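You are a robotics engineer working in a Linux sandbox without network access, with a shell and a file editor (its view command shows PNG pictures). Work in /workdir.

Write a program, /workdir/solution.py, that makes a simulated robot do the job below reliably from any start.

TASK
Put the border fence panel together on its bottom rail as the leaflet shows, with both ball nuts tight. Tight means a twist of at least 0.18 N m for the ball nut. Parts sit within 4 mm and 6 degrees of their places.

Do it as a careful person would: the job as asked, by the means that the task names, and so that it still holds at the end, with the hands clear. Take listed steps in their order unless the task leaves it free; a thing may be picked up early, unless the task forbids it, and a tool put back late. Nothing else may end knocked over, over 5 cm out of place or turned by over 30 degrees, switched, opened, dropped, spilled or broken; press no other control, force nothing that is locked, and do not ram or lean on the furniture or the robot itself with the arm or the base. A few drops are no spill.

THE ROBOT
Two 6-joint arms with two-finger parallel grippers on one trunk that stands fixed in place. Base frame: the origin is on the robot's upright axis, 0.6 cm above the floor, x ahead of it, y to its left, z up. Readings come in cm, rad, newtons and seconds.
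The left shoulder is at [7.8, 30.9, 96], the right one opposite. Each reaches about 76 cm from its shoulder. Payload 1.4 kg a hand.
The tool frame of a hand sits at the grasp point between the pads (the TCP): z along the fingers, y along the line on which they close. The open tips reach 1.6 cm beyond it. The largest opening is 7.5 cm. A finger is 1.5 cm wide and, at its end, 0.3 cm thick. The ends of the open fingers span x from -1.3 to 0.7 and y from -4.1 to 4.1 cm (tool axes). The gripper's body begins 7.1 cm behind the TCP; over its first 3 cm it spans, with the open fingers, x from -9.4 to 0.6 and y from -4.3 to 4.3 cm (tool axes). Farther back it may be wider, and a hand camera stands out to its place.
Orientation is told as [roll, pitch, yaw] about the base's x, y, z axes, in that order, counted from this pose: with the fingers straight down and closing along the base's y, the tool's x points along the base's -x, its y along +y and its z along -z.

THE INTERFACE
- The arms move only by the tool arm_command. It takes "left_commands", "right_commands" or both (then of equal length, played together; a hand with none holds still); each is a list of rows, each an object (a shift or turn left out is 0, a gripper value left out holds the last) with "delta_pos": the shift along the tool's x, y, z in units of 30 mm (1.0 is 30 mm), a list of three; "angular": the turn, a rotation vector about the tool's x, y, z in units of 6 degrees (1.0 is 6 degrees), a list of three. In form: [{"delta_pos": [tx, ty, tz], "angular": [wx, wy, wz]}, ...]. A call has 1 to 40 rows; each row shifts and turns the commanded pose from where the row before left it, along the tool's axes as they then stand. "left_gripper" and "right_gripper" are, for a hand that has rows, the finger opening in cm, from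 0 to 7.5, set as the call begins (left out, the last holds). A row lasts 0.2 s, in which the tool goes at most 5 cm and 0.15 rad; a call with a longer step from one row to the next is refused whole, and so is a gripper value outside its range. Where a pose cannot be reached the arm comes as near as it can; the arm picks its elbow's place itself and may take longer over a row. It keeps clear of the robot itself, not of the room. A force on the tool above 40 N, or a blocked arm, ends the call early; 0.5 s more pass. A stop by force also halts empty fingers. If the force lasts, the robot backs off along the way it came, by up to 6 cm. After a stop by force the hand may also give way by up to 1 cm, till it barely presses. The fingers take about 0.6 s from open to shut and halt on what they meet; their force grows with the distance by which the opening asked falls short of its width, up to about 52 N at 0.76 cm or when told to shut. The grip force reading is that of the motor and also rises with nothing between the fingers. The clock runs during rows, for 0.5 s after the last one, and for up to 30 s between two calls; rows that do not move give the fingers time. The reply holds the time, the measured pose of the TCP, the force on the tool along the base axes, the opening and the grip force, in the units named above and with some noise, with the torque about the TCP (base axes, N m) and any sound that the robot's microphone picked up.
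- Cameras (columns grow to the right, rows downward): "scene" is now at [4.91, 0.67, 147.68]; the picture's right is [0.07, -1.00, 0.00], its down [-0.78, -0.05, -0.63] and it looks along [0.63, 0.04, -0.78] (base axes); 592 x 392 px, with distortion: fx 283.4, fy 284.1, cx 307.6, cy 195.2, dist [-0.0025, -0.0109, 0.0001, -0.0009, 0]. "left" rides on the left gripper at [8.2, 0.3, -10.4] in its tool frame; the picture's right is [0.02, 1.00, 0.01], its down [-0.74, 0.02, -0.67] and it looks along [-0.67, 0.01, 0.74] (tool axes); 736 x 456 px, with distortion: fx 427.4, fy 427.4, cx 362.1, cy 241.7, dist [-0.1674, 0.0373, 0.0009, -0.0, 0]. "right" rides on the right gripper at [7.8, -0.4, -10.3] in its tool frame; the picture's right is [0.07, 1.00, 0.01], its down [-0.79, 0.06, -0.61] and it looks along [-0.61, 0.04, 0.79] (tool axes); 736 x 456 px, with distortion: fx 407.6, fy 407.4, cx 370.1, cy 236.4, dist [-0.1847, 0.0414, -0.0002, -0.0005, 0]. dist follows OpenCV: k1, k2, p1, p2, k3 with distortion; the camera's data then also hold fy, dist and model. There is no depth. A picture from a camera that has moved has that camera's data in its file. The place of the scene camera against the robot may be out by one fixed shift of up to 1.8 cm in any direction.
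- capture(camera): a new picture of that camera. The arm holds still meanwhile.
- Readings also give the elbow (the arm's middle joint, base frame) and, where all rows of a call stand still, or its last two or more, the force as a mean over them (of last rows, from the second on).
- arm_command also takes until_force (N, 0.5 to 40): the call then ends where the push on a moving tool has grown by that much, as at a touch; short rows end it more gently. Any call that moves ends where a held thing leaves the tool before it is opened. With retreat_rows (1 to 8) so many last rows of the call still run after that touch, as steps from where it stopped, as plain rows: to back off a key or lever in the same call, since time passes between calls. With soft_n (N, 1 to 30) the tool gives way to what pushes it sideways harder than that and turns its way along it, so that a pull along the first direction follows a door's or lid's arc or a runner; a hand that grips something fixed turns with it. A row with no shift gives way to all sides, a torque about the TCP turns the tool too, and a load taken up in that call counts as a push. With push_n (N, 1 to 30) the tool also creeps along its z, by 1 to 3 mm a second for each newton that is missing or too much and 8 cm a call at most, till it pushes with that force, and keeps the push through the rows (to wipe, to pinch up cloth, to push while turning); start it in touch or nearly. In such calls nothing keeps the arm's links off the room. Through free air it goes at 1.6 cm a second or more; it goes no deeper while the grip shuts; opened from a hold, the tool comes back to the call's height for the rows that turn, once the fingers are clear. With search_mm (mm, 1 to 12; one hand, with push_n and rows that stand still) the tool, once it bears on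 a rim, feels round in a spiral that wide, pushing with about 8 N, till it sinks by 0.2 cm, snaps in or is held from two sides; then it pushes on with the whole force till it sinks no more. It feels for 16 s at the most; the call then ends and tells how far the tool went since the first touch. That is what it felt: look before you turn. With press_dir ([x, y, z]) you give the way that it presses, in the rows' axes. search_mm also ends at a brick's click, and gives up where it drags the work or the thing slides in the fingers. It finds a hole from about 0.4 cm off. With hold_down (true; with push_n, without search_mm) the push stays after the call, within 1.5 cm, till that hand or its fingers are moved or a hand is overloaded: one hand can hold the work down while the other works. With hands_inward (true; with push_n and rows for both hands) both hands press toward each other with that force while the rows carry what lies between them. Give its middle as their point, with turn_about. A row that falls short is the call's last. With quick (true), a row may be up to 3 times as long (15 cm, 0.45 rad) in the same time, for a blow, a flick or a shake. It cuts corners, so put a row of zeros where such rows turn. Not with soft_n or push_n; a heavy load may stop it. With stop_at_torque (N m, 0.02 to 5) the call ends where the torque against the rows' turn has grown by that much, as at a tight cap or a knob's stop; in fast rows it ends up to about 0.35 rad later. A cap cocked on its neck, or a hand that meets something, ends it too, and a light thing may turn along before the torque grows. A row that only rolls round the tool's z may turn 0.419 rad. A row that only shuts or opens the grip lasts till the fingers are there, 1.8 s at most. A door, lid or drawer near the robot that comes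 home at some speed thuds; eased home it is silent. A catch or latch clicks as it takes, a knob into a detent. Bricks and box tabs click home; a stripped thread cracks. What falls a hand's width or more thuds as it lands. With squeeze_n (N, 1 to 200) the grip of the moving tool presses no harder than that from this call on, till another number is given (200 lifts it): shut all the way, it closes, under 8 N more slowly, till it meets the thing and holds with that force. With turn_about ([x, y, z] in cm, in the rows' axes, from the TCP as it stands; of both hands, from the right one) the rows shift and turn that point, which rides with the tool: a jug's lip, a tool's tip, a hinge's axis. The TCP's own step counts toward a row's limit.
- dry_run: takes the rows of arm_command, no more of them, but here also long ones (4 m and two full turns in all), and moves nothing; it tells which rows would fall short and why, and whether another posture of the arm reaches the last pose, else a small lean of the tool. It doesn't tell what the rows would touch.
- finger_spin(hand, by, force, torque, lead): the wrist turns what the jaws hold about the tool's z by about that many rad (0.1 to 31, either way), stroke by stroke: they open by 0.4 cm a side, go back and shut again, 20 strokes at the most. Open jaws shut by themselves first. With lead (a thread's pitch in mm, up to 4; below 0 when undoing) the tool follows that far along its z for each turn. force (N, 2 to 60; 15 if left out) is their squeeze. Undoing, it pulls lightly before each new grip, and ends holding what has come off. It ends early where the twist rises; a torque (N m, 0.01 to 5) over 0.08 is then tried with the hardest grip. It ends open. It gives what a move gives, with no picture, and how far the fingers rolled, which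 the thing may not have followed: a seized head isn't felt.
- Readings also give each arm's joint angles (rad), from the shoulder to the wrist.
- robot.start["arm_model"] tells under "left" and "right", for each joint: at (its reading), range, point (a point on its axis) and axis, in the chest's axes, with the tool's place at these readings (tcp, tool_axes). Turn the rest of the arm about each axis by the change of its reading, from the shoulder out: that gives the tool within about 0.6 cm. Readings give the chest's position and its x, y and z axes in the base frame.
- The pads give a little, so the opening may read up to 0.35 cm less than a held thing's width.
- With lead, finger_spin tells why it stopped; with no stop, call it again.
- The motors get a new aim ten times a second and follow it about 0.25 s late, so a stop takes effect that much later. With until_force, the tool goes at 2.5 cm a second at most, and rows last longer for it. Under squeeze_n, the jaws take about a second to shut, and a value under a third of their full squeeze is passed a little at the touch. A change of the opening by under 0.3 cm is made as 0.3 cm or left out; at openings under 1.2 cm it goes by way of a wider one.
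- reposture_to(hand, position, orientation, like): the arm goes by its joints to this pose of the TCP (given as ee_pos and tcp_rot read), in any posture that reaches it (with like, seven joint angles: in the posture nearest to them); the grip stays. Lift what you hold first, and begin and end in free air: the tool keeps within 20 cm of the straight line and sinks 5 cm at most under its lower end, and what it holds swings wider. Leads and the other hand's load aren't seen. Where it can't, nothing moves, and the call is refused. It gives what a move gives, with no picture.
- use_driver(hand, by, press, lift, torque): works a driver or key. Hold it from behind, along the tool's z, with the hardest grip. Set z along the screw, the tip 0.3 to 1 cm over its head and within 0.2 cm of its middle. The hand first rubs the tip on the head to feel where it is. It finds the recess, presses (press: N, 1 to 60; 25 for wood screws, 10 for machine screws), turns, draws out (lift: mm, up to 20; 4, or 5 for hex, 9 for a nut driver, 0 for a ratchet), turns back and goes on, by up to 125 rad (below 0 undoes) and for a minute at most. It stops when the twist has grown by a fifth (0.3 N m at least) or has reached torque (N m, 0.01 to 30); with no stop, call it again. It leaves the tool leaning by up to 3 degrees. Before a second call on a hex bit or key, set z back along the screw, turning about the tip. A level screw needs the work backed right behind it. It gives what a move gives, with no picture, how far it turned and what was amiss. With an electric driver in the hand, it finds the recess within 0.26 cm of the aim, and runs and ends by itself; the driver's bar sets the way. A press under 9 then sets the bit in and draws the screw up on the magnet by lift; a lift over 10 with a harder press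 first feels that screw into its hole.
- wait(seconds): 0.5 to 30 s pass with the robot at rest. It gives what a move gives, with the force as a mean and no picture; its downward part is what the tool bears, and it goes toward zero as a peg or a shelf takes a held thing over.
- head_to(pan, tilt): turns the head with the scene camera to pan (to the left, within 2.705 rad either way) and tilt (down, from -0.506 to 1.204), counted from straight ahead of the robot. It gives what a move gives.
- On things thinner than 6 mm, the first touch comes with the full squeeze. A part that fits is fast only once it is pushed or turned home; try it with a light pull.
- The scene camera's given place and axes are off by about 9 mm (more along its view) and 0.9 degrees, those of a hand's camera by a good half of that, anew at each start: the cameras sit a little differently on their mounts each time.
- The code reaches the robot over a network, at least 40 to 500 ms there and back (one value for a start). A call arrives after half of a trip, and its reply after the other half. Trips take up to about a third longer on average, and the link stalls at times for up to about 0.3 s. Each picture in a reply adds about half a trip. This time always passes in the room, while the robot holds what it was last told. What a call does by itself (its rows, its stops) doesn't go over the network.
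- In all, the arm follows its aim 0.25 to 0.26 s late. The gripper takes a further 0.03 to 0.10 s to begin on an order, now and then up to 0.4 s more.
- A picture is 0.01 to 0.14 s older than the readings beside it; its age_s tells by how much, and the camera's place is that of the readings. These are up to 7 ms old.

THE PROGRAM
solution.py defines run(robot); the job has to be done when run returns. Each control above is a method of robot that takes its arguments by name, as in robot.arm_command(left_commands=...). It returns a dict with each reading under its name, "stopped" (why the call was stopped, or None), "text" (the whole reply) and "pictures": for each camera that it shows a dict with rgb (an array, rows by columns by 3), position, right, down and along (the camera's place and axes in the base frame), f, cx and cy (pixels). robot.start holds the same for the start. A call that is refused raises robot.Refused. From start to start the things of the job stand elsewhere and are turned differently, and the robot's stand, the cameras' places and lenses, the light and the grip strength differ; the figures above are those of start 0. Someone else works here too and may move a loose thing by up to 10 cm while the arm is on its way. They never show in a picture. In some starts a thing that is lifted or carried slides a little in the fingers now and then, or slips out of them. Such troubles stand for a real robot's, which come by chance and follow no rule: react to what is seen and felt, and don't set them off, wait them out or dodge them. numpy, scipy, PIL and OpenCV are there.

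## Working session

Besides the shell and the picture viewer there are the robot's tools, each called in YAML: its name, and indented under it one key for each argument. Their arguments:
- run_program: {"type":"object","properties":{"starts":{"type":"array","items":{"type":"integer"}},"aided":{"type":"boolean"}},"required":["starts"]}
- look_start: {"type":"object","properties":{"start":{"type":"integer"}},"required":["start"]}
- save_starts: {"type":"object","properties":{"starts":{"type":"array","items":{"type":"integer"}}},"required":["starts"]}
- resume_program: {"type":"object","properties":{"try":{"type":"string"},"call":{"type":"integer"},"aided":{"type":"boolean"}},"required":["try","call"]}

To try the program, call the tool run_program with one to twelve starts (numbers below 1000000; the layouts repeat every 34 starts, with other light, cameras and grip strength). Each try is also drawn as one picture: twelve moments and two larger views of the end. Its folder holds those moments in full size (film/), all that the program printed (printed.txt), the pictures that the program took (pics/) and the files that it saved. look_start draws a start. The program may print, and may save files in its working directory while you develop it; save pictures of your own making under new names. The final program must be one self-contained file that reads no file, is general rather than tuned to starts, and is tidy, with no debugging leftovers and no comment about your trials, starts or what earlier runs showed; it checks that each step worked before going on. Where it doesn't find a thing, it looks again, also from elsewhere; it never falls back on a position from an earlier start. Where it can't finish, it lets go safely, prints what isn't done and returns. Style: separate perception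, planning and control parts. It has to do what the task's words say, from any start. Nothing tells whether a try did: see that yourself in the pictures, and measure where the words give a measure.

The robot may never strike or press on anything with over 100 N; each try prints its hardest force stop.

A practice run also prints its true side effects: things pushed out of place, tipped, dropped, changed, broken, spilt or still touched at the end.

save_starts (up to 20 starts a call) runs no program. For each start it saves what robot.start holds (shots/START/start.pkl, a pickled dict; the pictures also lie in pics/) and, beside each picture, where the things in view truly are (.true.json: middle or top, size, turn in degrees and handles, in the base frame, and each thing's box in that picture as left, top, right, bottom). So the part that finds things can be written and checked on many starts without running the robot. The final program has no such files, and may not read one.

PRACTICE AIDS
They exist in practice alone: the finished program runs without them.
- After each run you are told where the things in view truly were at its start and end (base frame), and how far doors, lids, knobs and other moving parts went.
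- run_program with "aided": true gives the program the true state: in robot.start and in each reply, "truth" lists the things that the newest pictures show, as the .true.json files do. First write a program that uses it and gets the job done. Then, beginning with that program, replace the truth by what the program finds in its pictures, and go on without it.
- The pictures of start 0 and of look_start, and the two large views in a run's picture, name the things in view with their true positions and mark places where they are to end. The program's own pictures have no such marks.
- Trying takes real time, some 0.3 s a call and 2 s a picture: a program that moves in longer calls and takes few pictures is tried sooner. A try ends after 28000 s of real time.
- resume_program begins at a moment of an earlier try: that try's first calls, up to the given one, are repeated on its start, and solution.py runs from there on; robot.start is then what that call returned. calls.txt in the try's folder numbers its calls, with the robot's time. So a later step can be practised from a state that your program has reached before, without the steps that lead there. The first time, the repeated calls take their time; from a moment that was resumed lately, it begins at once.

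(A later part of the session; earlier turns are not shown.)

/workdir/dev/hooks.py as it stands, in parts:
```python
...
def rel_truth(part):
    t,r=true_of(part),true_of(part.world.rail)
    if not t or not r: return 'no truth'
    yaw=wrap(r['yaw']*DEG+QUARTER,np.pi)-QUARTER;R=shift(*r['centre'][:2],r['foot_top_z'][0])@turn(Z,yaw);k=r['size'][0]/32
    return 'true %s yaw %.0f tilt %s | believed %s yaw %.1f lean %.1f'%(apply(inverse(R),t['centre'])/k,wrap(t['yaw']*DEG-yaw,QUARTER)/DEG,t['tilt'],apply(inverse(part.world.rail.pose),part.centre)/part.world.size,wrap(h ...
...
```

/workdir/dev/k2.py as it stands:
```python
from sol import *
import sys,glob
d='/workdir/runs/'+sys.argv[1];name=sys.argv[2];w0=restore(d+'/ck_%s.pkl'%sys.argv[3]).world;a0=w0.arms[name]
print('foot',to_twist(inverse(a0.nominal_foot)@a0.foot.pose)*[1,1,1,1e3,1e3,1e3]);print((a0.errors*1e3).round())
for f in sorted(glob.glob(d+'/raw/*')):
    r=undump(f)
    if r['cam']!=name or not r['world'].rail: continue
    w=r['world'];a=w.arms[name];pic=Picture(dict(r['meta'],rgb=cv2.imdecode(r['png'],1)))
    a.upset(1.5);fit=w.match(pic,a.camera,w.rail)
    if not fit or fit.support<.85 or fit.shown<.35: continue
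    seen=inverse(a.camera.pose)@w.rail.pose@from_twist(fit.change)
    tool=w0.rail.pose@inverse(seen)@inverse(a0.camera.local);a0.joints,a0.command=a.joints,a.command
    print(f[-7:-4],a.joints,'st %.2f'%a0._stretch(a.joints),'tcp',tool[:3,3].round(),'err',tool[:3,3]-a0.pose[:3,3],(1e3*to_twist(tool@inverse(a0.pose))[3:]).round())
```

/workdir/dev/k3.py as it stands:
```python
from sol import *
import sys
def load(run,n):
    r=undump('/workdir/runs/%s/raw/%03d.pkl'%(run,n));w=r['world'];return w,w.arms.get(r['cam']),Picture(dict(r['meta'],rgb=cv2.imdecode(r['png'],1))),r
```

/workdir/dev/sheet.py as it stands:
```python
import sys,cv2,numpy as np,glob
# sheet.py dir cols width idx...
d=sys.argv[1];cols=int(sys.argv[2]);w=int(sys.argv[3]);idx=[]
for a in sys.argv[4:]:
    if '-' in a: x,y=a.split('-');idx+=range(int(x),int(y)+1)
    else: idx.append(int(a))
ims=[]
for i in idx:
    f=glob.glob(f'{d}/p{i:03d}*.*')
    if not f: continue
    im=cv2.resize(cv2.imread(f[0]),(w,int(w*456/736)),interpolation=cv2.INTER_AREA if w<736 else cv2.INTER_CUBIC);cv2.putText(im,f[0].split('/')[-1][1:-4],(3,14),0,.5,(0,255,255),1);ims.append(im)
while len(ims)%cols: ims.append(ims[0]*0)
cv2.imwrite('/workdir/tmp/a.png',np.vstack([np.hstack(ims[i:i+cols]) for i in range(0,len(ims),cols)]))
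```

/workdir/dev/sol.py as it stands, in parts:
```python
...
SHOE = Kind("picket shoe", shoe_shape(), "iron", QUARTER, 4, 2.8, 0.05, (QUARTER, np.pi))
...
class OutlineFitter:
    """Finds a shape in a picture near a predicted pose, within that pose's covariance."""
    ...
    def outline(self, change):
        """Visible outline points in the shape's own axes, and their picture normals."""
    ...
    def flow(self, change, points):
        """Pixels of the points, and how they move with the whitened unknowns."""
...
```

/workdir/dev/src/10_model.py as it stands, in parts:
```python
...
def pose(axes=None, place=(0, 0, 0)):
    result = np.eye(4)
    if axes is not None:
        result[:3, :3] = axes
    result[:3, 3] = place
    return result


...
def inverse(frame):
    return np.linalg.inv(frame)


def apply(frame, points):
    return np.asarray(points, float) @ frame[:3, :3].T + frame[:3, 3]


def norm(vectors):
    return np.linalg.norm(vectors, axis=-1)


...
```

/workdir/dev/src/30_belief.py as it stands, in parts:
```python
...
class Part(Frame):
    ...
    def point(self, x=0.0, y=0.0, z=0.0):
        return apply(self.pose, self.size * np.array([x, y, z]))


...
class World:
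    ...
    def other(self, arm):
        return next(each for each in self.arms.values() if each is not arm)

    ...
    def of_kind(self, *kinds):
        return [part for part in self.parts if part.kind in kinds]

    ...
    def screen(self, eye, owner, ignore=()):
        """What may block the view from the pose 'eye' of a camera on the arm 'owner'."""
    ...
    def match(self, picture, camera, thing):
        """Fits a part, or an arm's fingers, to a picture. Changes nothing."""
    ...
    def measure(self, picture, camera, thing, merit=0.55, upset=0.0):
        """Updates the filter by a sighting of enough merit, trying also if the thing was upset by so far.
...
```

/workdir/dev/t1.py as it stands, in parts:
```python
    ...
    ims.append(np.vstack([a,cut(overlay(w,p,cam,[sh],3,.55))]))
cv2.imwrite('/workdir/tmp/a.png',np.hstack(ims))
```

```bash
cd /workdir/dev; cat > t.py <<'E'
from k3 import *
w,a,pic,r=load('036_start13',44);s=w.load;o=w.other(a)
def st(t): print(t,'left',(inverse(w.rail.pose)@a.pose)[:3,3],'right',(inverse(w.rail.pose)@o.pose)[:3,3],'shoe',apply(inverse(w.rail.pose),s.point())/w.size)
st('0');H.truth=r['truth'];print(rel_truth(s))
f=w.measure(pic,a.camera,w.rail,.62,1);st('rail')
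f=w.match(pic,a.camera,s);print('plain %.2f/%.0f %.2f'%(f.support,f.surprise,f.shown),f.change)
f=w.measure(pic,a.camera,s,.5,1);print('ups %.2f/%.0f %.2f'%(f.support,f.surprise,f.shown),f.change);st('shoe')
p=[p for p in w.of_kind(SHOE) if p.seat][0];f=w.measure(pic,a.camera,p,.68);print('%.2f/%.0f'%(f.support,f.surprise),f.change);st('seated')
E
python3 t.py; python3 k2.py 036_start13 right 103 | tail -9
```

```text
0 left [-6.54  7.92 24.28] right [-2.7  -1.06  5.89] shoe [-2.58 -0.17  4.07]
true [-2.67 -0.    4.86] yaw 1 tilt 1 | believed [-2.57 -0.16  4.92] yaw 0.2 lean 0.4
rail left [-6.53  7.92 24.29] right [-2.7  -1.06  5.89] shoe [-2.57 -0.17  4.07]
plain 0.79/7 0.77 [ 0.04 -0.2   0.01 -0.01  0.    0.    0.  ]
ups 0.79/7 0.77 [ 0.04 -0.2   0.01 -0.01  0.    0.    0.  ]
shoe left [-6.51  7.92 24.28] right [-2.72 -1.03  5.88] shoe [-2.6   0.01  4.07]
0.85/6 [ 0.02 -0.    0.07  0.    0.    0.    0.  ]
seated left [-6.52  7.92 24.28] right [-2.72 -1.03  5.88] shoe [-2.6   0.01  4.07]
006 [0.41 0.43 0.02 1.19 0.19 0.96] st 0.00 tcp [ 34. -11.  92.] err [ 0.06  0.02 -0.12] [-0. -3.  0.]
007 [ 0.38  0.65  0.04  0.58  0.08 -0.09] st 0.00 tcp [ 46. -14.  81.] err [-0.    0.16 -0.1 ] [2. 1. 1.]
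008 [ 0.45  0.74 -0.13  1.    0.01  0.57] st 0.00 tcp [ 40. -11.  82.] err [ 0.1   0.05 -0.09] [ 1. -3. -1.]
012 [-0.35  0.44  0.13  0.96  0.42 -1.43] st 0.00 tcp [ 43. -40.  87.] err [ 0.08  0.03 -0.08] [0. 2. 1.]
014 [-0.15  0.08  0.5   0.97 -0.03 -0.5 ] st 0.00 tcp [ 30. -37.  90.] err [-0.05  0.01 -0.08] [ 0. -0. -1.]
027 [ 0.42  0.77 -0.42  1.03  0.16 -1.01] st 0.00 tcp [ 50. -12.  88.] err [ 0.03 -0.02  0.02] [-1.  1. -0.]
046 [ 0.98  0.43  0.5  -0.01 -0.63  0.73] st 0.00 tcp [37.  1. 83.] err [-0.01  0.01 -0.05] [4. 1. 3.]
080 [0.54 0.06 0.45 1.1  0.18 1.4 ] st 0.00 tcp [ 25. -11.  93.] err [-0.06 -0.06 -0.16] [-2. -3.  0.]
086 [ 0.28  0.3   0.63 -0.05  0.35 -0.11] st 0.00 tcp [ 44. -14.  84.] err [-0.01 -0.05 -0.06] [-4.  1. -4.]
```

```bash
cd /workdir/dev; cat > t.py <<'E'
from k3 import *
tiles=[]
for n in (44,45,47,36):
    w,a,pic,r=load('036_start13',n);w.measure(pic,a.camera,w.rail)
    if n==44: print([(t['name'],t['size']) for t in r['truth']][:4])
    for s in sorted(w.of_kind(SHOE),key=lambda s:norm(s.centre-a.camera.pose[:3,3]))[:2]:
        f=w.match(pic,a.camera,s)
        if not f: continue
        seen=inverse(a.camera.pose)@s.pose;F=OutlineFitter(pic,s.shape,seen,s.size,np.eye(7),w.screen(a.camera.pose,a,[s]));P,N=F.outline(f.change);px=F.flow(f.change,P)[0]
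        c=px.mean(0).astype(int);h=44;im=cv2.getRectSubPix(pic.rgb.astype(np.uint8),(2*h+1,2*h+1),tuple(map(float,c)));im=cv2.resize((255*(im/255)**.6).astype(np.uint8),None,fx=4,fy=4,interpolation=cv2.INTER_CUBIC)
        for p in px: cv2.circle(im,tuple(((p-c+h+.5)*4).astype(int)),1,(0,255,0),-1)
        cv2.putText(im,'%d %.2f/%.0f'%(n,f.support,f.surprise),(5,15),0,.5,(255,255,0));tiles.append(im[...,::-1])
tiles+=[tiles[0]*0]*(8-len(tiles));cv2.imwrite('/workdir/tmp/a.png',np.vstack([np.hstack(tiles[:4]),np.hstack(tiles[4:8])]))
E
python3 t.py
```

```text
[('bottom rail', [33.6, 13.7, 3.8]), ('picket shoe', [2.9, 2.9, 1.8]), ('plain picket', [1.3, 1.3, 20.5]), ('bud finial', [2.3, 2.3, 6.3])]
```

View /workdir/tmp/a.png

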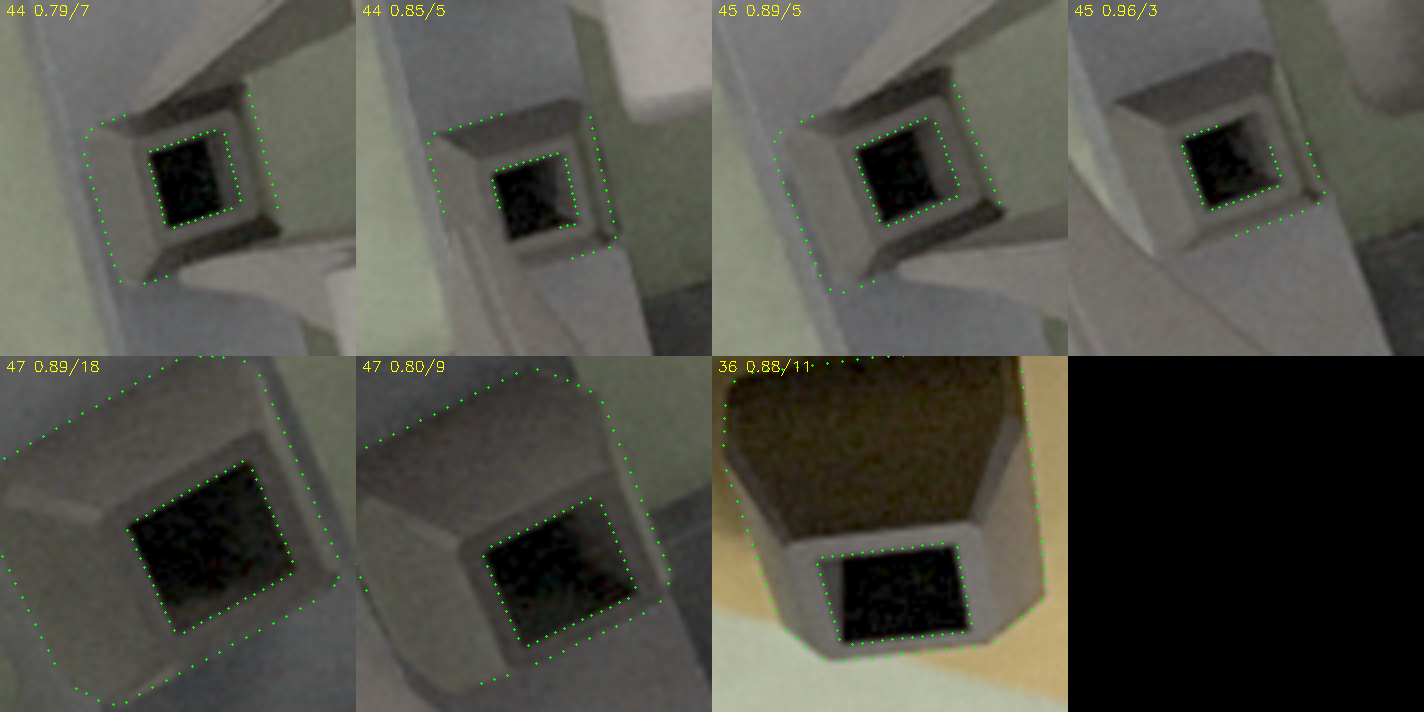

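```bash
cd /workdir/dev; sed -n 1,262p src/40_finder.py
```

```text
# =============================================================================
# Perception: finding things whose places are not known
# =============================================================================

CLOSE_VIEW = 42.0
LOOK_ALIKES = ((POST,), (PLAIN, TWISTED), (TOP_RAIL,), (FINIAL,), (SHOE, NUT))


def bench_grid(world, step, low=(14, -85), high=(95, 85)):
    """Points on the bench and its boards, as far as an arm can reach and a little more."""
    xs, ys = np.meshgrid(*(np.arange(first, last, step) for first, last in zip(low, high)))
    points = np.c_[xs.ravel(), ys.ravel(), np.zeros(xs.size)]
    points = points[np.hypot(points[:, 0] - 6, np.abs(points[:, 1]) - 30) < 90]
    points[:, 2] = world.support(points)
    return points


@dataclass
class Guess:
    """Where a thing may be, with spreads in world axes about its middle, and what it stands in or on."""
    kind: Kind
    place: np.ndarray
    spread: tuple
    holder: Frame
    merit: float = 0.0


class Finder:
    """Searches one picture: first by colour, then by edges, and last by fitting the outline.

    The unknown parts are those that this picture has not borne out; they are looked for anew.
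    """

    def __init__(self, world, picture, camera, unknown=()):
        self.world, self.picture, self.camera, self.unknown = world, picture, camera, list(unknown)
        self.is_close, self.to_eye = camera is not world.head, inverse(camera.pose)
        self.pixel = 1.15 * (camera.pose[2, 3] - world.bench + 4) / picture.focal
        self.edges = picture.edge_maps((0, 0), picture.valid.shape[::-1])
        self.warmth, self.masks = self._colours()

    def pixels(self, points):
        return self.picture.project(apply(self.to_eye, points))

    def cells(self, points):
        """Row and column of the points; those outside the picture fall on its rim."""
        pixels, (rows, columns) = self.pixels(points) + 0.5, self.picture.valid.shape
        return pixels[..., 1].clip(0, rows - 1).astype(int), pixels[..., 0].clip(0, columns - 1).astype(int)

    def window(self, width):
        return np.ones((int(width / self.pixel) | 1,) * 2, np.uint8)

    def uncovered(self, boards=False):
        """Which pixels show neither the robot nor a known thing."""
        world, eye, mask = self.world, self.camera.pose, self.picture.valid.astype(np.uint8)
        solids = [apply(part.pose, solid * part.size) for part in world.parts if part not in self.unknown
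                  for solid in part.shape.solids[int(part.kind in (RACK, BOARD) and not boards):]]
        solids += [apply(world.table.pose, list(itertools.product(*zip(low + (0, 2, 1), high - (0, 2, 3)))))
                   for low, high in world.clutter] + ROBOT_BODY.solids[:1]
        for arm in world.arms.values():
            solids += [apply(arm.pose, solid) for solid in hand_shape(arm.opening).solids]
            if arm is not self.camera.parent:
                solids += [centre + ring(0, radius + 0.5, sides=12) @ eye[:3, :3].T
                           for centre, radius in zip(*arm.spheres(arm.joints, arm.opening))]
        for solid in solids:
            if ((solid - eye[:3, 3]) @ eye[:3, 2]).min() > 1:
                cv2.fillConvexPoly(mask, cv2.convexHull(np.round(self.pixels(solid)).astype(np.int32)), 0)
        return cv2.erode(mask, np.ones((3, 3), np.uint8)) > 0

    def _colours(self):
        """How warm each pixel is and which material it may show, judged against the colour of the bench."""
        rgb = cv2.GaussianBlur(self.picture.rgb, (0, 0), 0.7)
        spots = bench_grid(self.world, 1.0, (28, -60), (80, 60))
        cells = self.cells(spots[self.world.inside_boards(spots) < 0])
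        samples = rgb[cells][self.uncovered()[cells]]
        red, green, blue = samples.T
        samples = samples[(green > 55) & (2 * green > red + blue) & (red < 1.35 * blue)]
        shade = rgb / (np.median(samples, axis=0) if len(samples) > 20 else np.median(rgb)) + 0.03
        red, green, blue = np.moveaxis(shade, 2, 0)
        light, warmth = shade.mean(axis=2), (red - blue) / (red + blue)
        purple = cv2.GaussianBlur((red + blue - 2 * green) / (3 * light), (0, 0), 0.7)
        darkness = light / cv2.morphologyEx(light, cv2.MORPH_CLOSE, self.window(9))
        glow = warmth - cv2.morphologyEx(warmth, cv2.MORPH_OPEN, self.window(5))
        iron = ((darkness < 0.75) & (warmth < 0.12)) | ((darkness < 0.5) & (warmth < 0.3))
        return warmth, {
            "iron": iron, "steel": iron | ((purple > 0.012) & (warmth < 0.15) & (light < 1.3)),
            "brass": (warmth > 0.3) & (glow > 0.07) & (purple < 0.05), "wood": warmth > 0.14,
            "paper": cv2.erode(darkness, self.window(8)) < 0.75,
            "bench": (np.abs(warmth) < 0.08) & (darkness > 0.6) & (light > 0.35)}

    def colour_shares(self, spots, offsets, mask, least):
        """Which spots have enough of these offsets on the mask: 1 is right, -1 wrong and 0 covered."""
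        index, right, wrong = np.arange(len(spots)), np.zeros(len(spots)), np.zeros(len(spots))
        for some in np.split(offsets, (1, 4)):
            values = mask[self.cells(spots[index, None] + some)]
            right[index] += (values > 0).sum(axis=1)
            wrong[index] += (values < 0).sum(axis=1)
            index = index[wrong[index] <= 2 + right[index]]
        shares = right / (right + wrong + 1)
        return np.where((right > 0.35 * len(offsets)) & (shares > least), shares, 0)

    def edge_merits(self, kind, turned, spots, edges):
        """How well the outline of a thing with these axes meets the picture's edges at each spot."""
        size, merits = self.world.size_of(kind), np.zeros(len(spots))
        tiles = np.floor(spots[:, :2] / (90 * self.pixel)) @ (1, 1000)
        for tile in np.unique(tiles):
            some = spots[tiles == tile]
            seen = self.to_eye @ shift(*some.mean(axis=0)) @ turned
            points, normals = OutlineFitter(self.picture, kind.shape, seen, size, np.eye(7), Screen()).outline(np.zeros(7))
            if len(points) > 15:
                few = np.searchsorted(np.cumsum(emphasis(normals)), np.linspace(0.01, 0.99, 50))
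                ways = np.round(np.arctan2(normals[few, 1], normals[few, 0]) / np.pi * EDGE_DIRECTIONS).astype(int)
                cells = self.cells(some[:, None] + apply(turned, points[few] * size))
                merits[tiles == tile] = edges[(ways % EDGE_DIRECTIONS, *cells)].mean(axis=1)
        return merits

    def spots_for(self, kind, step):
        spots, eye = bench_grid(self.world, step), self.camera.pose[:3, 3]
        if kind in LOOSE_KINDS:
            spots = spots[self.world.inside_bench(spots) > -0.5]
            for leaflet in self.world.of_kind(LEAFLET):
                along, back, _ = apply(inverse(leaflet.pose), spots).T
                spots = spots[(np.abs(along) > 19) | (back < 0)]
        else:
            spots[:, 2] = self.world.bench
            if kind is not BOTTOM_RAIL:
                spots = spots[norm(spots - self.world.rail.centre) < 48]
        return spots[norm(spots - eye) < CLOSE_VIEW + kind.shape.extent.max() / 2] if self.is_close else spots

    def guesses(self, kind, leaning, most):
        """The likeliest places for a thing of this kind that rests with this lean."""
        world, size = self.world, self.world.size_of(kind)
        rest = kind.resting(leaning, size)
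        length = np.abs(rest[:2, :3] * kind.shape.extent).max()
        step = max(0.3, length / 45)
        turn_step = min(2 * step / length, 0.3 if self.is_close else 0.4)
        if kind.period > np.pi:
            yaws = heading(world.rail.pose) + np.arange(-0.6, 0.6, turn_step)
        else:
            yaws = np.arange(0, kind.period if np.sin(leaning) < 0.1 else 2 * np.pi, turn_step) - np.pi
        mask = np.where(self.masks[kind.material], 1, -1).astype(np.int8) * self.uncovered(kind is BOARD)
        edges = np.array([cv2.dilate(each, self.window(1.3 * step)) for each in self.edges])
        spots = self.spots_for(kind, step) + 0.6 * UP * (kind is TOP_RAIL)
        near_material = cv2.dilate((mask > 0).astype(np.uint8), self.window(1 + length / 10))
        spots = spots[near_material[self.cells(spots + apply(rest, kind.shape.centre * size))] > 0]
        found = [np.zeros((0, 5))]
        for yaw in yaws:
            turned = turn(Z, yaw) @ rest
            shares = self.colour_shares(spots, apply(turned, kind.shape.core * size), mask, 0.6)
            good = np.flatnonzero(shares)
            merits = self.edge_merits(kind, turned, spots[good], edges) + 0.3 * shares[good]
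            found.append(np.c_[spots[good], np.full(len(good), yaw), merits])
        found, chosen = np.concatenate(found), []
        while len(found) and len(chosen) < most and found[:, 4].max() > 0.45:
            best = found[found[:, 4].argmax()]
            chosen.append(best)
            is_crowded = sum(norm(each[:2] - best[:2]) < 2 for each in chosen) > self.is_close
            is_alike = is_crowded | (np.abs(wrap(found[:, 3] - best[3], np.ptp(yaws) + turn_step)) < 1.5 * turn_step)
            found = found[~((norm(found[:, :2] - best[:2]) < 2) & is_alike)]
        return [Guess(kind, shift(*each[:3]) @ turn(Z, each[3]) @ rest,
                      self.spread_at(kind, each[:3], step, turn_step), world.table) for each in chosen]

    def spread_at(self, kind, spot, step, turn_step):
        """Small things may lean on a board's edge, and the top rail on whatever is under it."""
        height, tilt = 0.03, 0.003
        if kind is TOP_RAIL:
            height, tilt = 0.6, 0.05
        elif kind is LEAFLET:
            tilt = 0.03
        elif kind in (SHOE, NUT, FINIAL):
            height, tilt = (0.35, 0.17) if abs(self.world.inside_boards(spot)) < 2 else (0.04, 0.015)
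        return step, step, height, tilt, tilt, 0.6 * turn_step

    def rack_guesses(self, kind):
        holes = [(x, 0) for x in RACK_POSTS] if kind is POST else [(x, RACK_DEPTH) for x in RACK_PICKETS]
        return [Guess(kind, rack.pose @ shift(*self.world.size * np.r_[hole, RACK_FLOOR]),
                      (0.15, 0.15, 0.05, 0.006, 0.006, 0.01), rack) for rack in self.world.of_kind(RACK) for hole in holes]

    def all_guesses(self, kinds, fallen=False):
        """Guesses for things as they are laid out, or for bars that have fallen over."""
        for kind in kinds:
            may_lie = kind not in BARS and (self.is_close or kind is not SHOE)
            for leaning in kind.leans if fallen else (0, *kind.leans * may_lie):
                yield from self.guesses(kind, leaning, 2 + 2 * kind.count)
            if kind in BARS and not fallen:
                yield from self.rack_guesses(kind)

    def share_in_view(self, part):
        return self.world.share_in_view(self.picture, self.camera.pose, self.camera.parent, part, self.unknown)

    def share_on_material(self, part, mask=True):
        points = apply(part.pose, part.shape.core * self.world.size)
        return (self.masks[part.kind.material] & mask)[self.cells(points)].mean()

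    def is_gone(self, part, mask=True):
        """Whether the picture clearly shows that nothing of the kind is where the part should be."""
        is_near = not self.is_close or norm(part.centre - self.camera.pose[:3, 3]) < CLOSE_VIEW
        return is_near and self.share_in_view(part) > 0.8 and self.share_on_material(part, mask) < 0.15

    def block_redness(self, rack):
        """How much redder the blocks of a rack in this pose look than its board."""
        rows = [(0, RACK_TOP), (RACK_DEPTH, RACK_TOP), (-6, BOARD_THICKNESS), (-9, BOARD_THICKNESS)]
        points = np.array([(x, y, z) for y, z in rows for x in np.linspace(-6.5, 6.5, 20)])
        red, green, _ = self.picture.rgb[self.cells(apply(rack, points * self.world.size))].T
        blocks, board = np.percentile(((red - green) / (red + green + 1)).reshape(2, -1), 70, axis=1)
        return blocks - board

    def has_room(self, guess, centre, others):
        """Whether a thing with this middle keeps out of the other parts, and out of the rack's blocks."""
        for rack in self.world.of_kind(RACK):
            spot, boxes = apply(inverse(rack.pose), centre)[:2] / rack.size, rack.shape.boxes[1:, :, :2]
            if guess.holder is not rack and ((boxes[:, 0] < spot) & (spot < boxes[:, 1])).all(axis=1).any():
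                return False
        return all(norm((centre - other.centre)[:2]) > 0.42 * (guess.kind.width + other.kind.width) for other in others)

    def try_out(self, guess, least=np.inf):
        """Fits a guess and notes its merit. With enough of it, the thing joins the world."""
        world, kind = self.world, guess.kind
        others = [other for other in world.of_kind(*LOOSE_KINDS) if other not in self.unknown and not other.is_held]
        part = Part(world, kind, guess.place, guess.holder)
        part.loosen(guess.spread, shift(*part.centre))
        share = self.share_in_view(part)
        fit = world.match(self.picture, self.camera, part) if share > (0.5 if self.is_close else 0.3) else None
        guess.merit = 0
        if fit and fit.shown > 0.4:
            centre = apply(part.pose @ from_twist(fit.change), part.shape.centre * world.size)
            if kind in FIXTURES or self.has_room(guess, centre, others):
                is_fallen = lean(guess.place) > 0.5 and not (kind is NUT and lean(guess.place) > 1)
                oddness = 2 * is_fallen + (kind in BARS and guess.holder is world.table)
                guess.merit = fit.merit - 0.2 * (1 - fit.shown) - 0.06 * oddness
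        if fit and kind is RACK:
            guess.merit += np.clip(5 * self.block_redness(part.pose @ from_twist(fit.change)), 0, 0.3) - 0.3
        if guess.merit < least:
            return world.forget(part)
        if guess.holder is world.table:
            part.loosen((8, 8, 0, 0, 0, 0.3 * (kind in FIXTURES)), shift(*part.centre))
        if self.is_close or kind is TOP_RAIL:
            part.note_sighting(self.camera)
        if part.certainty and kind not in (LEAFLET, BOARD):
            return world.accept(fit)
        return world.tie(part, self.camera, fit)

    def lacks(self, kinds):
        """From afar, look-alikes are only told apart by their number, and one too many is kept in mind."""
        known = [part for part in self.world.of_kind(*kinds) if part not in self.unknown]
        spare = SHOE in kinds and not self.is_close and self.world.missing(*kinds) > 0
        return len(known) < sum(kind.count for kind in kinds) + spare

    def find(self, kinds, guesses, least):
        """Adopts the best of the guesses, as long as the kit lacks things of these kinds."""
        guesses = list(guesses) if self.lacks(kinds) else []
        for guess in guesses:
            self.try_out(guess)
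        for guess in sorted(guesses, key=lambda each: -each.merit):
            if guess.merit > least and self.lacks([guess.kind] if self.is_close else kinds):
                self.try_out(guess, least)
        self.to_eye = inverse(self.camera.pose)

    def find_front(self):
        """The bench's front edge, as a frame before the rail with x along the edge and y onto the bench."""
        yaws, gaps = (each.ravel() for each in np.meshgrid(np.arange(-0.6, 0.6, 0.01), np.arange(12, 40, 0.3)))
```

```bash
cd /workdir/dev; awk '{n=substr($1,2)+0; if(n>=168&&n<=186) print}' ../runs/036_start13/log.txt | grep -v "CHECK\|scene" | cut -c1-170
```

```text
[168 460] SETBACK the picket shoe does not sit right
[168 460] pic 47 left d0.49/0.30 !bo:0.80/32 sh:0.90/27 sh:0.88/17
[169 460] MOVE picket shoe left [39.68  1.05 78.31] cost 0.0 hold [0.33 0.   1.88] tilt 16 open 4.5 -2.8
[173 479] pic 49 left d0.17/0.15 bo:0.93/4 sh:0.96/11 sh:0.86/13 sh:0.78/5
[174 485]    settle 1 0.76 [ 0.03 -0.21  0.1 ] -> [ 0.   -0.16  0.1 ] F [ 0.8 -0.1 -0.1]
[176 489]    settle 1 1.03 [-0.23 -0.07 -0.21] -> [-0.1   0.    0.09] F [-4.5  3.2  1.6]
[179 493] !! arm_command stopped in row 5 (left hand): the held thing left the tool; the commanded pose is now the measured one stopped in row 5 (left hand): the held thi
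[179 493] SETBACK the picket shoe is not in the fingers
```

```bash
cd /workdir/dev; sed -n 324,350p src/40_finder.py; ./J 036_start13 174 181; python3 sheet.py ../runs/036_start13 2 600 49 51 
```

```text
    def find_parts(self):
        """Finds what the kit lacks, and drops the suspects that this explains or refutes."""
        world, least = self.world, 0.62 if self.is_close else 0.5
        for part in world.suspects if not self.is_close else []:
            world.forget(part)
        for kinds in LOOK_ALIKES:
            if kinds[0] in BARS:
                self.find(kinds, (guess for kind in kinds for guess in self.rack_guesses(kind)), least + 0.06)
        for kinds in LOOK_ALIKES:
            self.find(kinds, self.all_guesses(kinds), least)
            standing = [part for part in world.of_kind(*kinds) if lean(part.pose) < 0.5]
            if kinds[0] in BARS and len(standing) < sum(kind.count for kind in kinds):
                self.find(kinds, self.all_guesses(kinds, fallen=True), least)
        unexplained = self.uncovered()
        for part in self.unknown:
            others = [other for other in world.of_kind(*LOOSE_KINDS) if other not in self.unknown]
            if any(norm(other.centre - part.centre) < 2.5 for other in others) or self.is_gone(part, unexplained):
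                world.forget(part)
        for part in world.unsure:
            kinds = next(kinds for kinds in LOOK_ALIKES if part.kind in kinds)
            if not world.missing(*([part.kind] if part.certainty else kinds)):
                world.forget(part)
174 l 4.5 -0.706 0.599 0.009 0.679 -0.224 0.803 | -7 -16 8 -10 4 4 | F 1 -0 -0
175 l 4.5 -0.721 0.687 0.044 0.546 -0.218 0.784 | -6 10 14 -11 6 -9 | F -3 3 2
176 l 4.5 -0.723 0.693 0.047 0.539 -0.220 0.780 | -9 9 6 2 8 -11 | F -4 3 2
177 l 2.86 -0.723 0.694 0.047 0.543 -0.220 0.780 | -8 8 6 -3 8 -11 | F -1 1 0
178 l 2.86 -0.723 0.694 0.047 0.543 -0.220 0.780 | -8 8 6 -3 8 -11 | F -1 1 1
179 l 0.0 -0.713 0.638 -0.002 0.628 -0.218 0.785 | 0 0 0 0 0 0 | F 1 -1 -1
180 l 4.24 -0.714 0.639 -0.002 0.628 -0.218 0.785 | 1 -1 0 0 0 0 | F -0 1 -0
181 l 4.24 -0.698 0.566 -0.059 0.771 -0.220 0.799 | 4 -18 -10 3 -8 8 | F -1 0 -3
```

View /workdir/tmp/a.png

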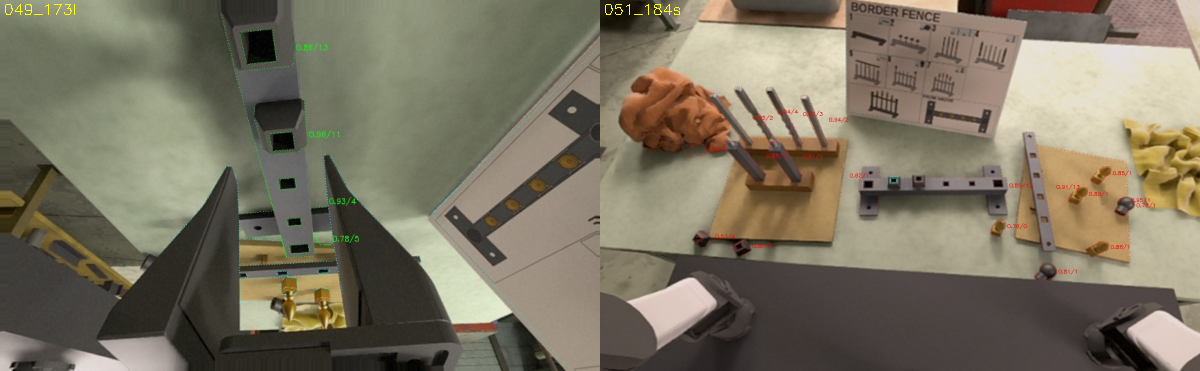

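```bash
cd /workdir/dev; cat > R <<'E'
#!/bin/bash
# R run from to [grep -v] [width]
awk -v a=$2 -v b=$3 '{n=substr($1,2)+0; if(n>=a&&n<=b) print}' /workdir/runs/$1/log.txt | grep -v "${4:-CHECK\|scene}" | cut -c1-${5:-170}
E
chmod +x R; ./R 036_start8 392 436 ; ./J 036_start8 423 429; ./R 036_start8 437 700 "CHECK\|pic\|settle\|stroke"
```

```text
[392 717] MOVE ball nut right [ 32.3  -34.99  76.18] cost 0.1 hold [0.04 0.39 3.37] tilt 35 open 4.9 14.0
[395 726]    settle 0 0.62 [ 0.08  0.05 -0.08] -> [ 0.08  0.05 -0.08] F [ 2.98 -0.63 -0.61]
[395 726] pic 87 right d0.02/0.25 nu:0.55/0 fi:0.72/1 fi:0.99/2 fi:0.94/2
[400 733]    settle 4 3.75 [ 0.61 -0.16 -0.02] -> [ 0.47 -0.06  0.07] F [ 0.6 -1.2 -1.1]
[406 740] pic 88 right d0.10/0.23 !nu:0.52/5 fi:0.76/3 fi:0.92/2 fi:0.87/1 fi:0.94/3
[406 740] MOVE ball nut right [ 31.6  -35.    79.62] cost 0.0 hold [0.05 0.46 3.32] tilt 35 open 4.3 14.0
[410 748] pic 89 right d0.04/0.21 bo:0.97/0 po:0.72/1 !nu:0.56/3 pu:0.79/7 pl:0.82/1 pl:0.93/1 !sh:0.66/6 tw:0.92/0 tw:0.87/2
[413 754] pic 90 left d0.06/0.15 po:0.97/5 !nu:0.43/3 pu:0.87/3 pl:0.81/1 tw:0.80/0
[416 758] doubt 0.2487816362921287 no truth
[416 758] pic 91 left d0.05/0.13 po:0.93/0 !nu:0.54/4 pu:0.86/4 pl:0.87/1 tw:0.83/0 tw:0.88/1
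[420 763]    settle 4 0.89 [ 0.23  0.13 -0.17] -> [ 0.06  0.01 -0.18] F [ 4.8  3.4 -1.9]
[423 766]    depth [array([ 0.41,  0.63, -1.16])] [-2.46 21.51  5.57  1.44  3.11 -5.99]
[423 766] pic 92 left d0.00/0.07 po:0.93/0 nu:0.75/16 pu:0.85/1 pl:0.91/0 tw:0.82/0 tw:0.93/1
[427 773] !! arm_command None heard: thud
[430 776] pic 93 right d0.03/0.30 !nu:0.32/9 pu:0.83/0 pl:0.88/1 tw:0.91/0
[433 783] pic 94 right d0.04/0.19 bo:0.92/0 !nu:0.43/2 pu:0.92/1 po:0.94/0 pl:0.98/0 pl:0.93/0 sh:0.74/1 tw:0.88/7 tw:0.92/6
[436 788] SETBACK the ball nut is not where it was put
[436 788] pic 95 left d0.10/0.18 pu:0.85/15 po:0.92/1 pl:0.87/1 tw:0.92/0
424 r 3.1 0.672 0.654 -0.543 1.049 -0.513 0.932 | 7 28 -39 36 -3 14 | F -6 -6 -4
425 r 3.1 0.671 0.653 -0.535 1.031 -0.513 0.932 | 2 0 -12 17 0 3 | F 8 7 2
426 r 3.1 0.670 0.654 -0.534 1.031 -0.513 0.932 | 2 -2 -6 -1 -1 3 | F -1 -1 -2
427 r 4.3 0.671 0.653 -0.524 1.022 -0.515 0.932 | 2 -1 -15 8 0 3 | F 4 3 1
428 r 4.3 0.701 0.631 -0.655 1.182 -0.527 0.967 | 3 -4 -32 19 -6 8 | F -2 -4 -3
429 r 4.3 0.701 0.631 -0.655 1.182 -0.527 0.967 | 3 -4 -32 18 -6 8 | F -0 -2 -3
[458 862] MOVE ball nut right [ 65.02 -23.33  76.08] cost 1.9 hold [-0.37 -0.06  2.63] tilt 112 open 4.9 [31.21 -5.23 75.71]
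[470 882] MOVE ball nut right [ 64.76 -23.29  79.39] cost 1.6 hold [-0.28 -0.04  2.73] tilt 114 open 4.4 [29.01 13.12 75.71]
[480 904] PUT ball nut None no truth
[481 904] MOVE ball nut left [30.64 14.19 76.17] cost 0.6 hold [-0.4  -0.    2.77] tilt 91 open 4.9 -14.0
[493 930] MOVE ball nut left [30.62 14.39 79.49] cost 0.1 hold [-0.36 -0.03  2.84] tilt 91 open 4.3 -14.0
[497 941] doubt 0.08239764035082843 true [-14.06  -0.06  22.2 ] yaw 39 tilt 1 | believed [-14.06   0.    22.13] yaw 0.1 lean 0.2
[500 945]    depth [array([-0.04,  0.02, -0.41])] [ 2.08 11.99  7.51 -3.55  3.58  1.  ]
[505 953] PUT ball nut (-14.0, np.float64(0.61)) true [-14.06  -0.06  20.95] yaw -30 tilt 0 | believed [-14.1    0.02  20.96] yaw 20.3 lean 0.2
```

```bash
cd /workdir/dev; python3 sheet.py ../runs/036_start8 2 640 87 88 91 92
```

```text
(no output)
```

View /workdir/tmp/a.png

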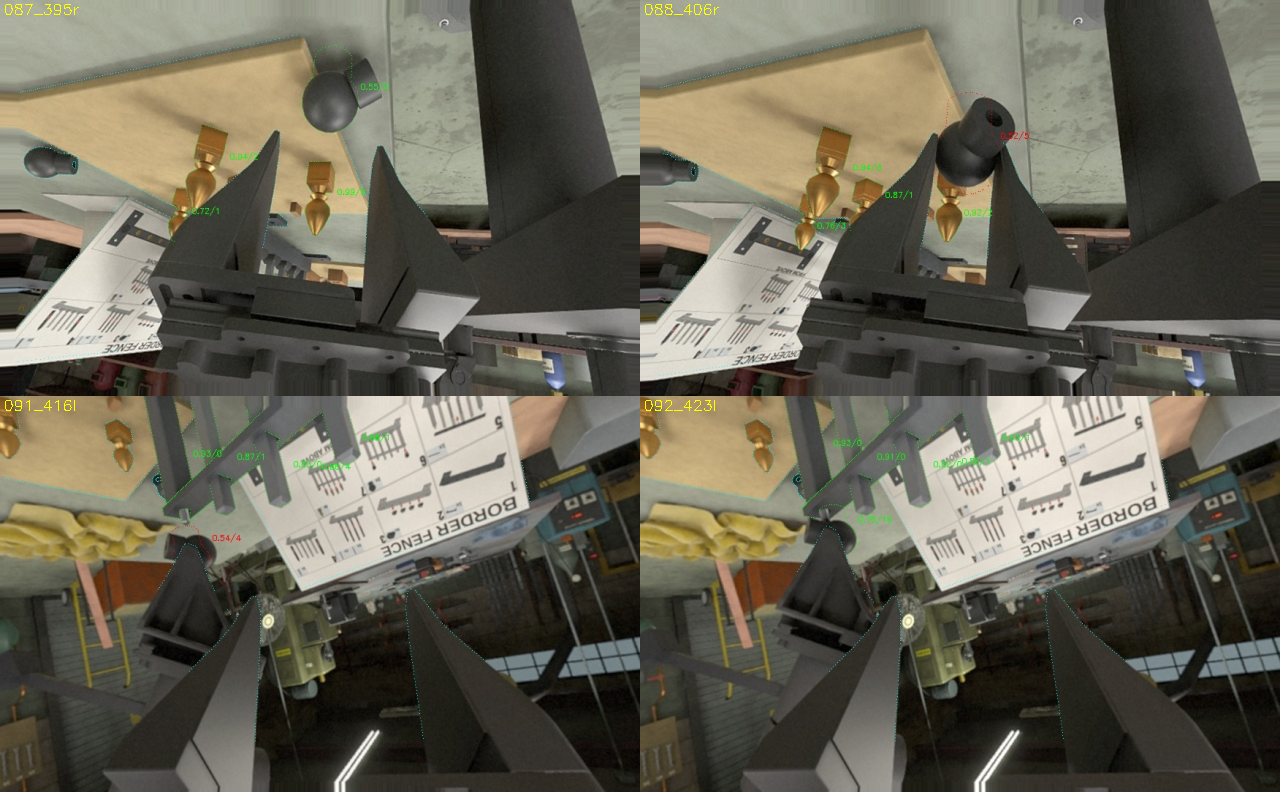

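```bash
cd /workdir; ls dev dev/src; wc -l dev/src/*
```

```text
dev:
J
L
R
S
__pycache__
a1.py
a2.py
a3.py
a4.py
a5.py
a6.py
a7.py
base.py
build.py
crop.py
d1.py
d2.py
draw.py
e1.py
e10.py
e11.py
e12.py
e13.py
e2.py
e3.py
e4.py
e5.py
e6.py
e7.py
e8.py
e9.py
ed.py
f1.py
f2.py
f3.py
g1.py
g2.py
g3.py
g4.py
h1.py
h2.py
hooks.py
k1.py
k2.py
k3.py
lay.py
rawlib.py
sheet.py
sol.py
sol_v1.py
src
src_v1
t.py
t1.py
t2.py
t3.py
t4.py
t5.py
t6.py
t7.py
t8.py
t9.py
vis0.py

dev/src:
10_model.py
20_outline.py
30_belief.py
40_finder.py
50_plan.py
52_moves.py
53_order.py
55_views.py
60_driver.py
65_eyes.py
70_skills.py
80_job.py
   448 dev/src/10_model.py
   270 dev/src/20_outline.py
   480 dev/src/30_belief.py
   345 dev/src/40_finder.py
   145 dev/src/50_plan.py
   335 dev/src/52_moves.py
    75 dev/src/53_order.py
   144 dev/src/55_views.py
   205 dev/src/60_driver.py
    79 dev/src/65_eyes.py
   321 dev/src/70_skills.py
   184 dev/src/80_job.py
  3031 total
```

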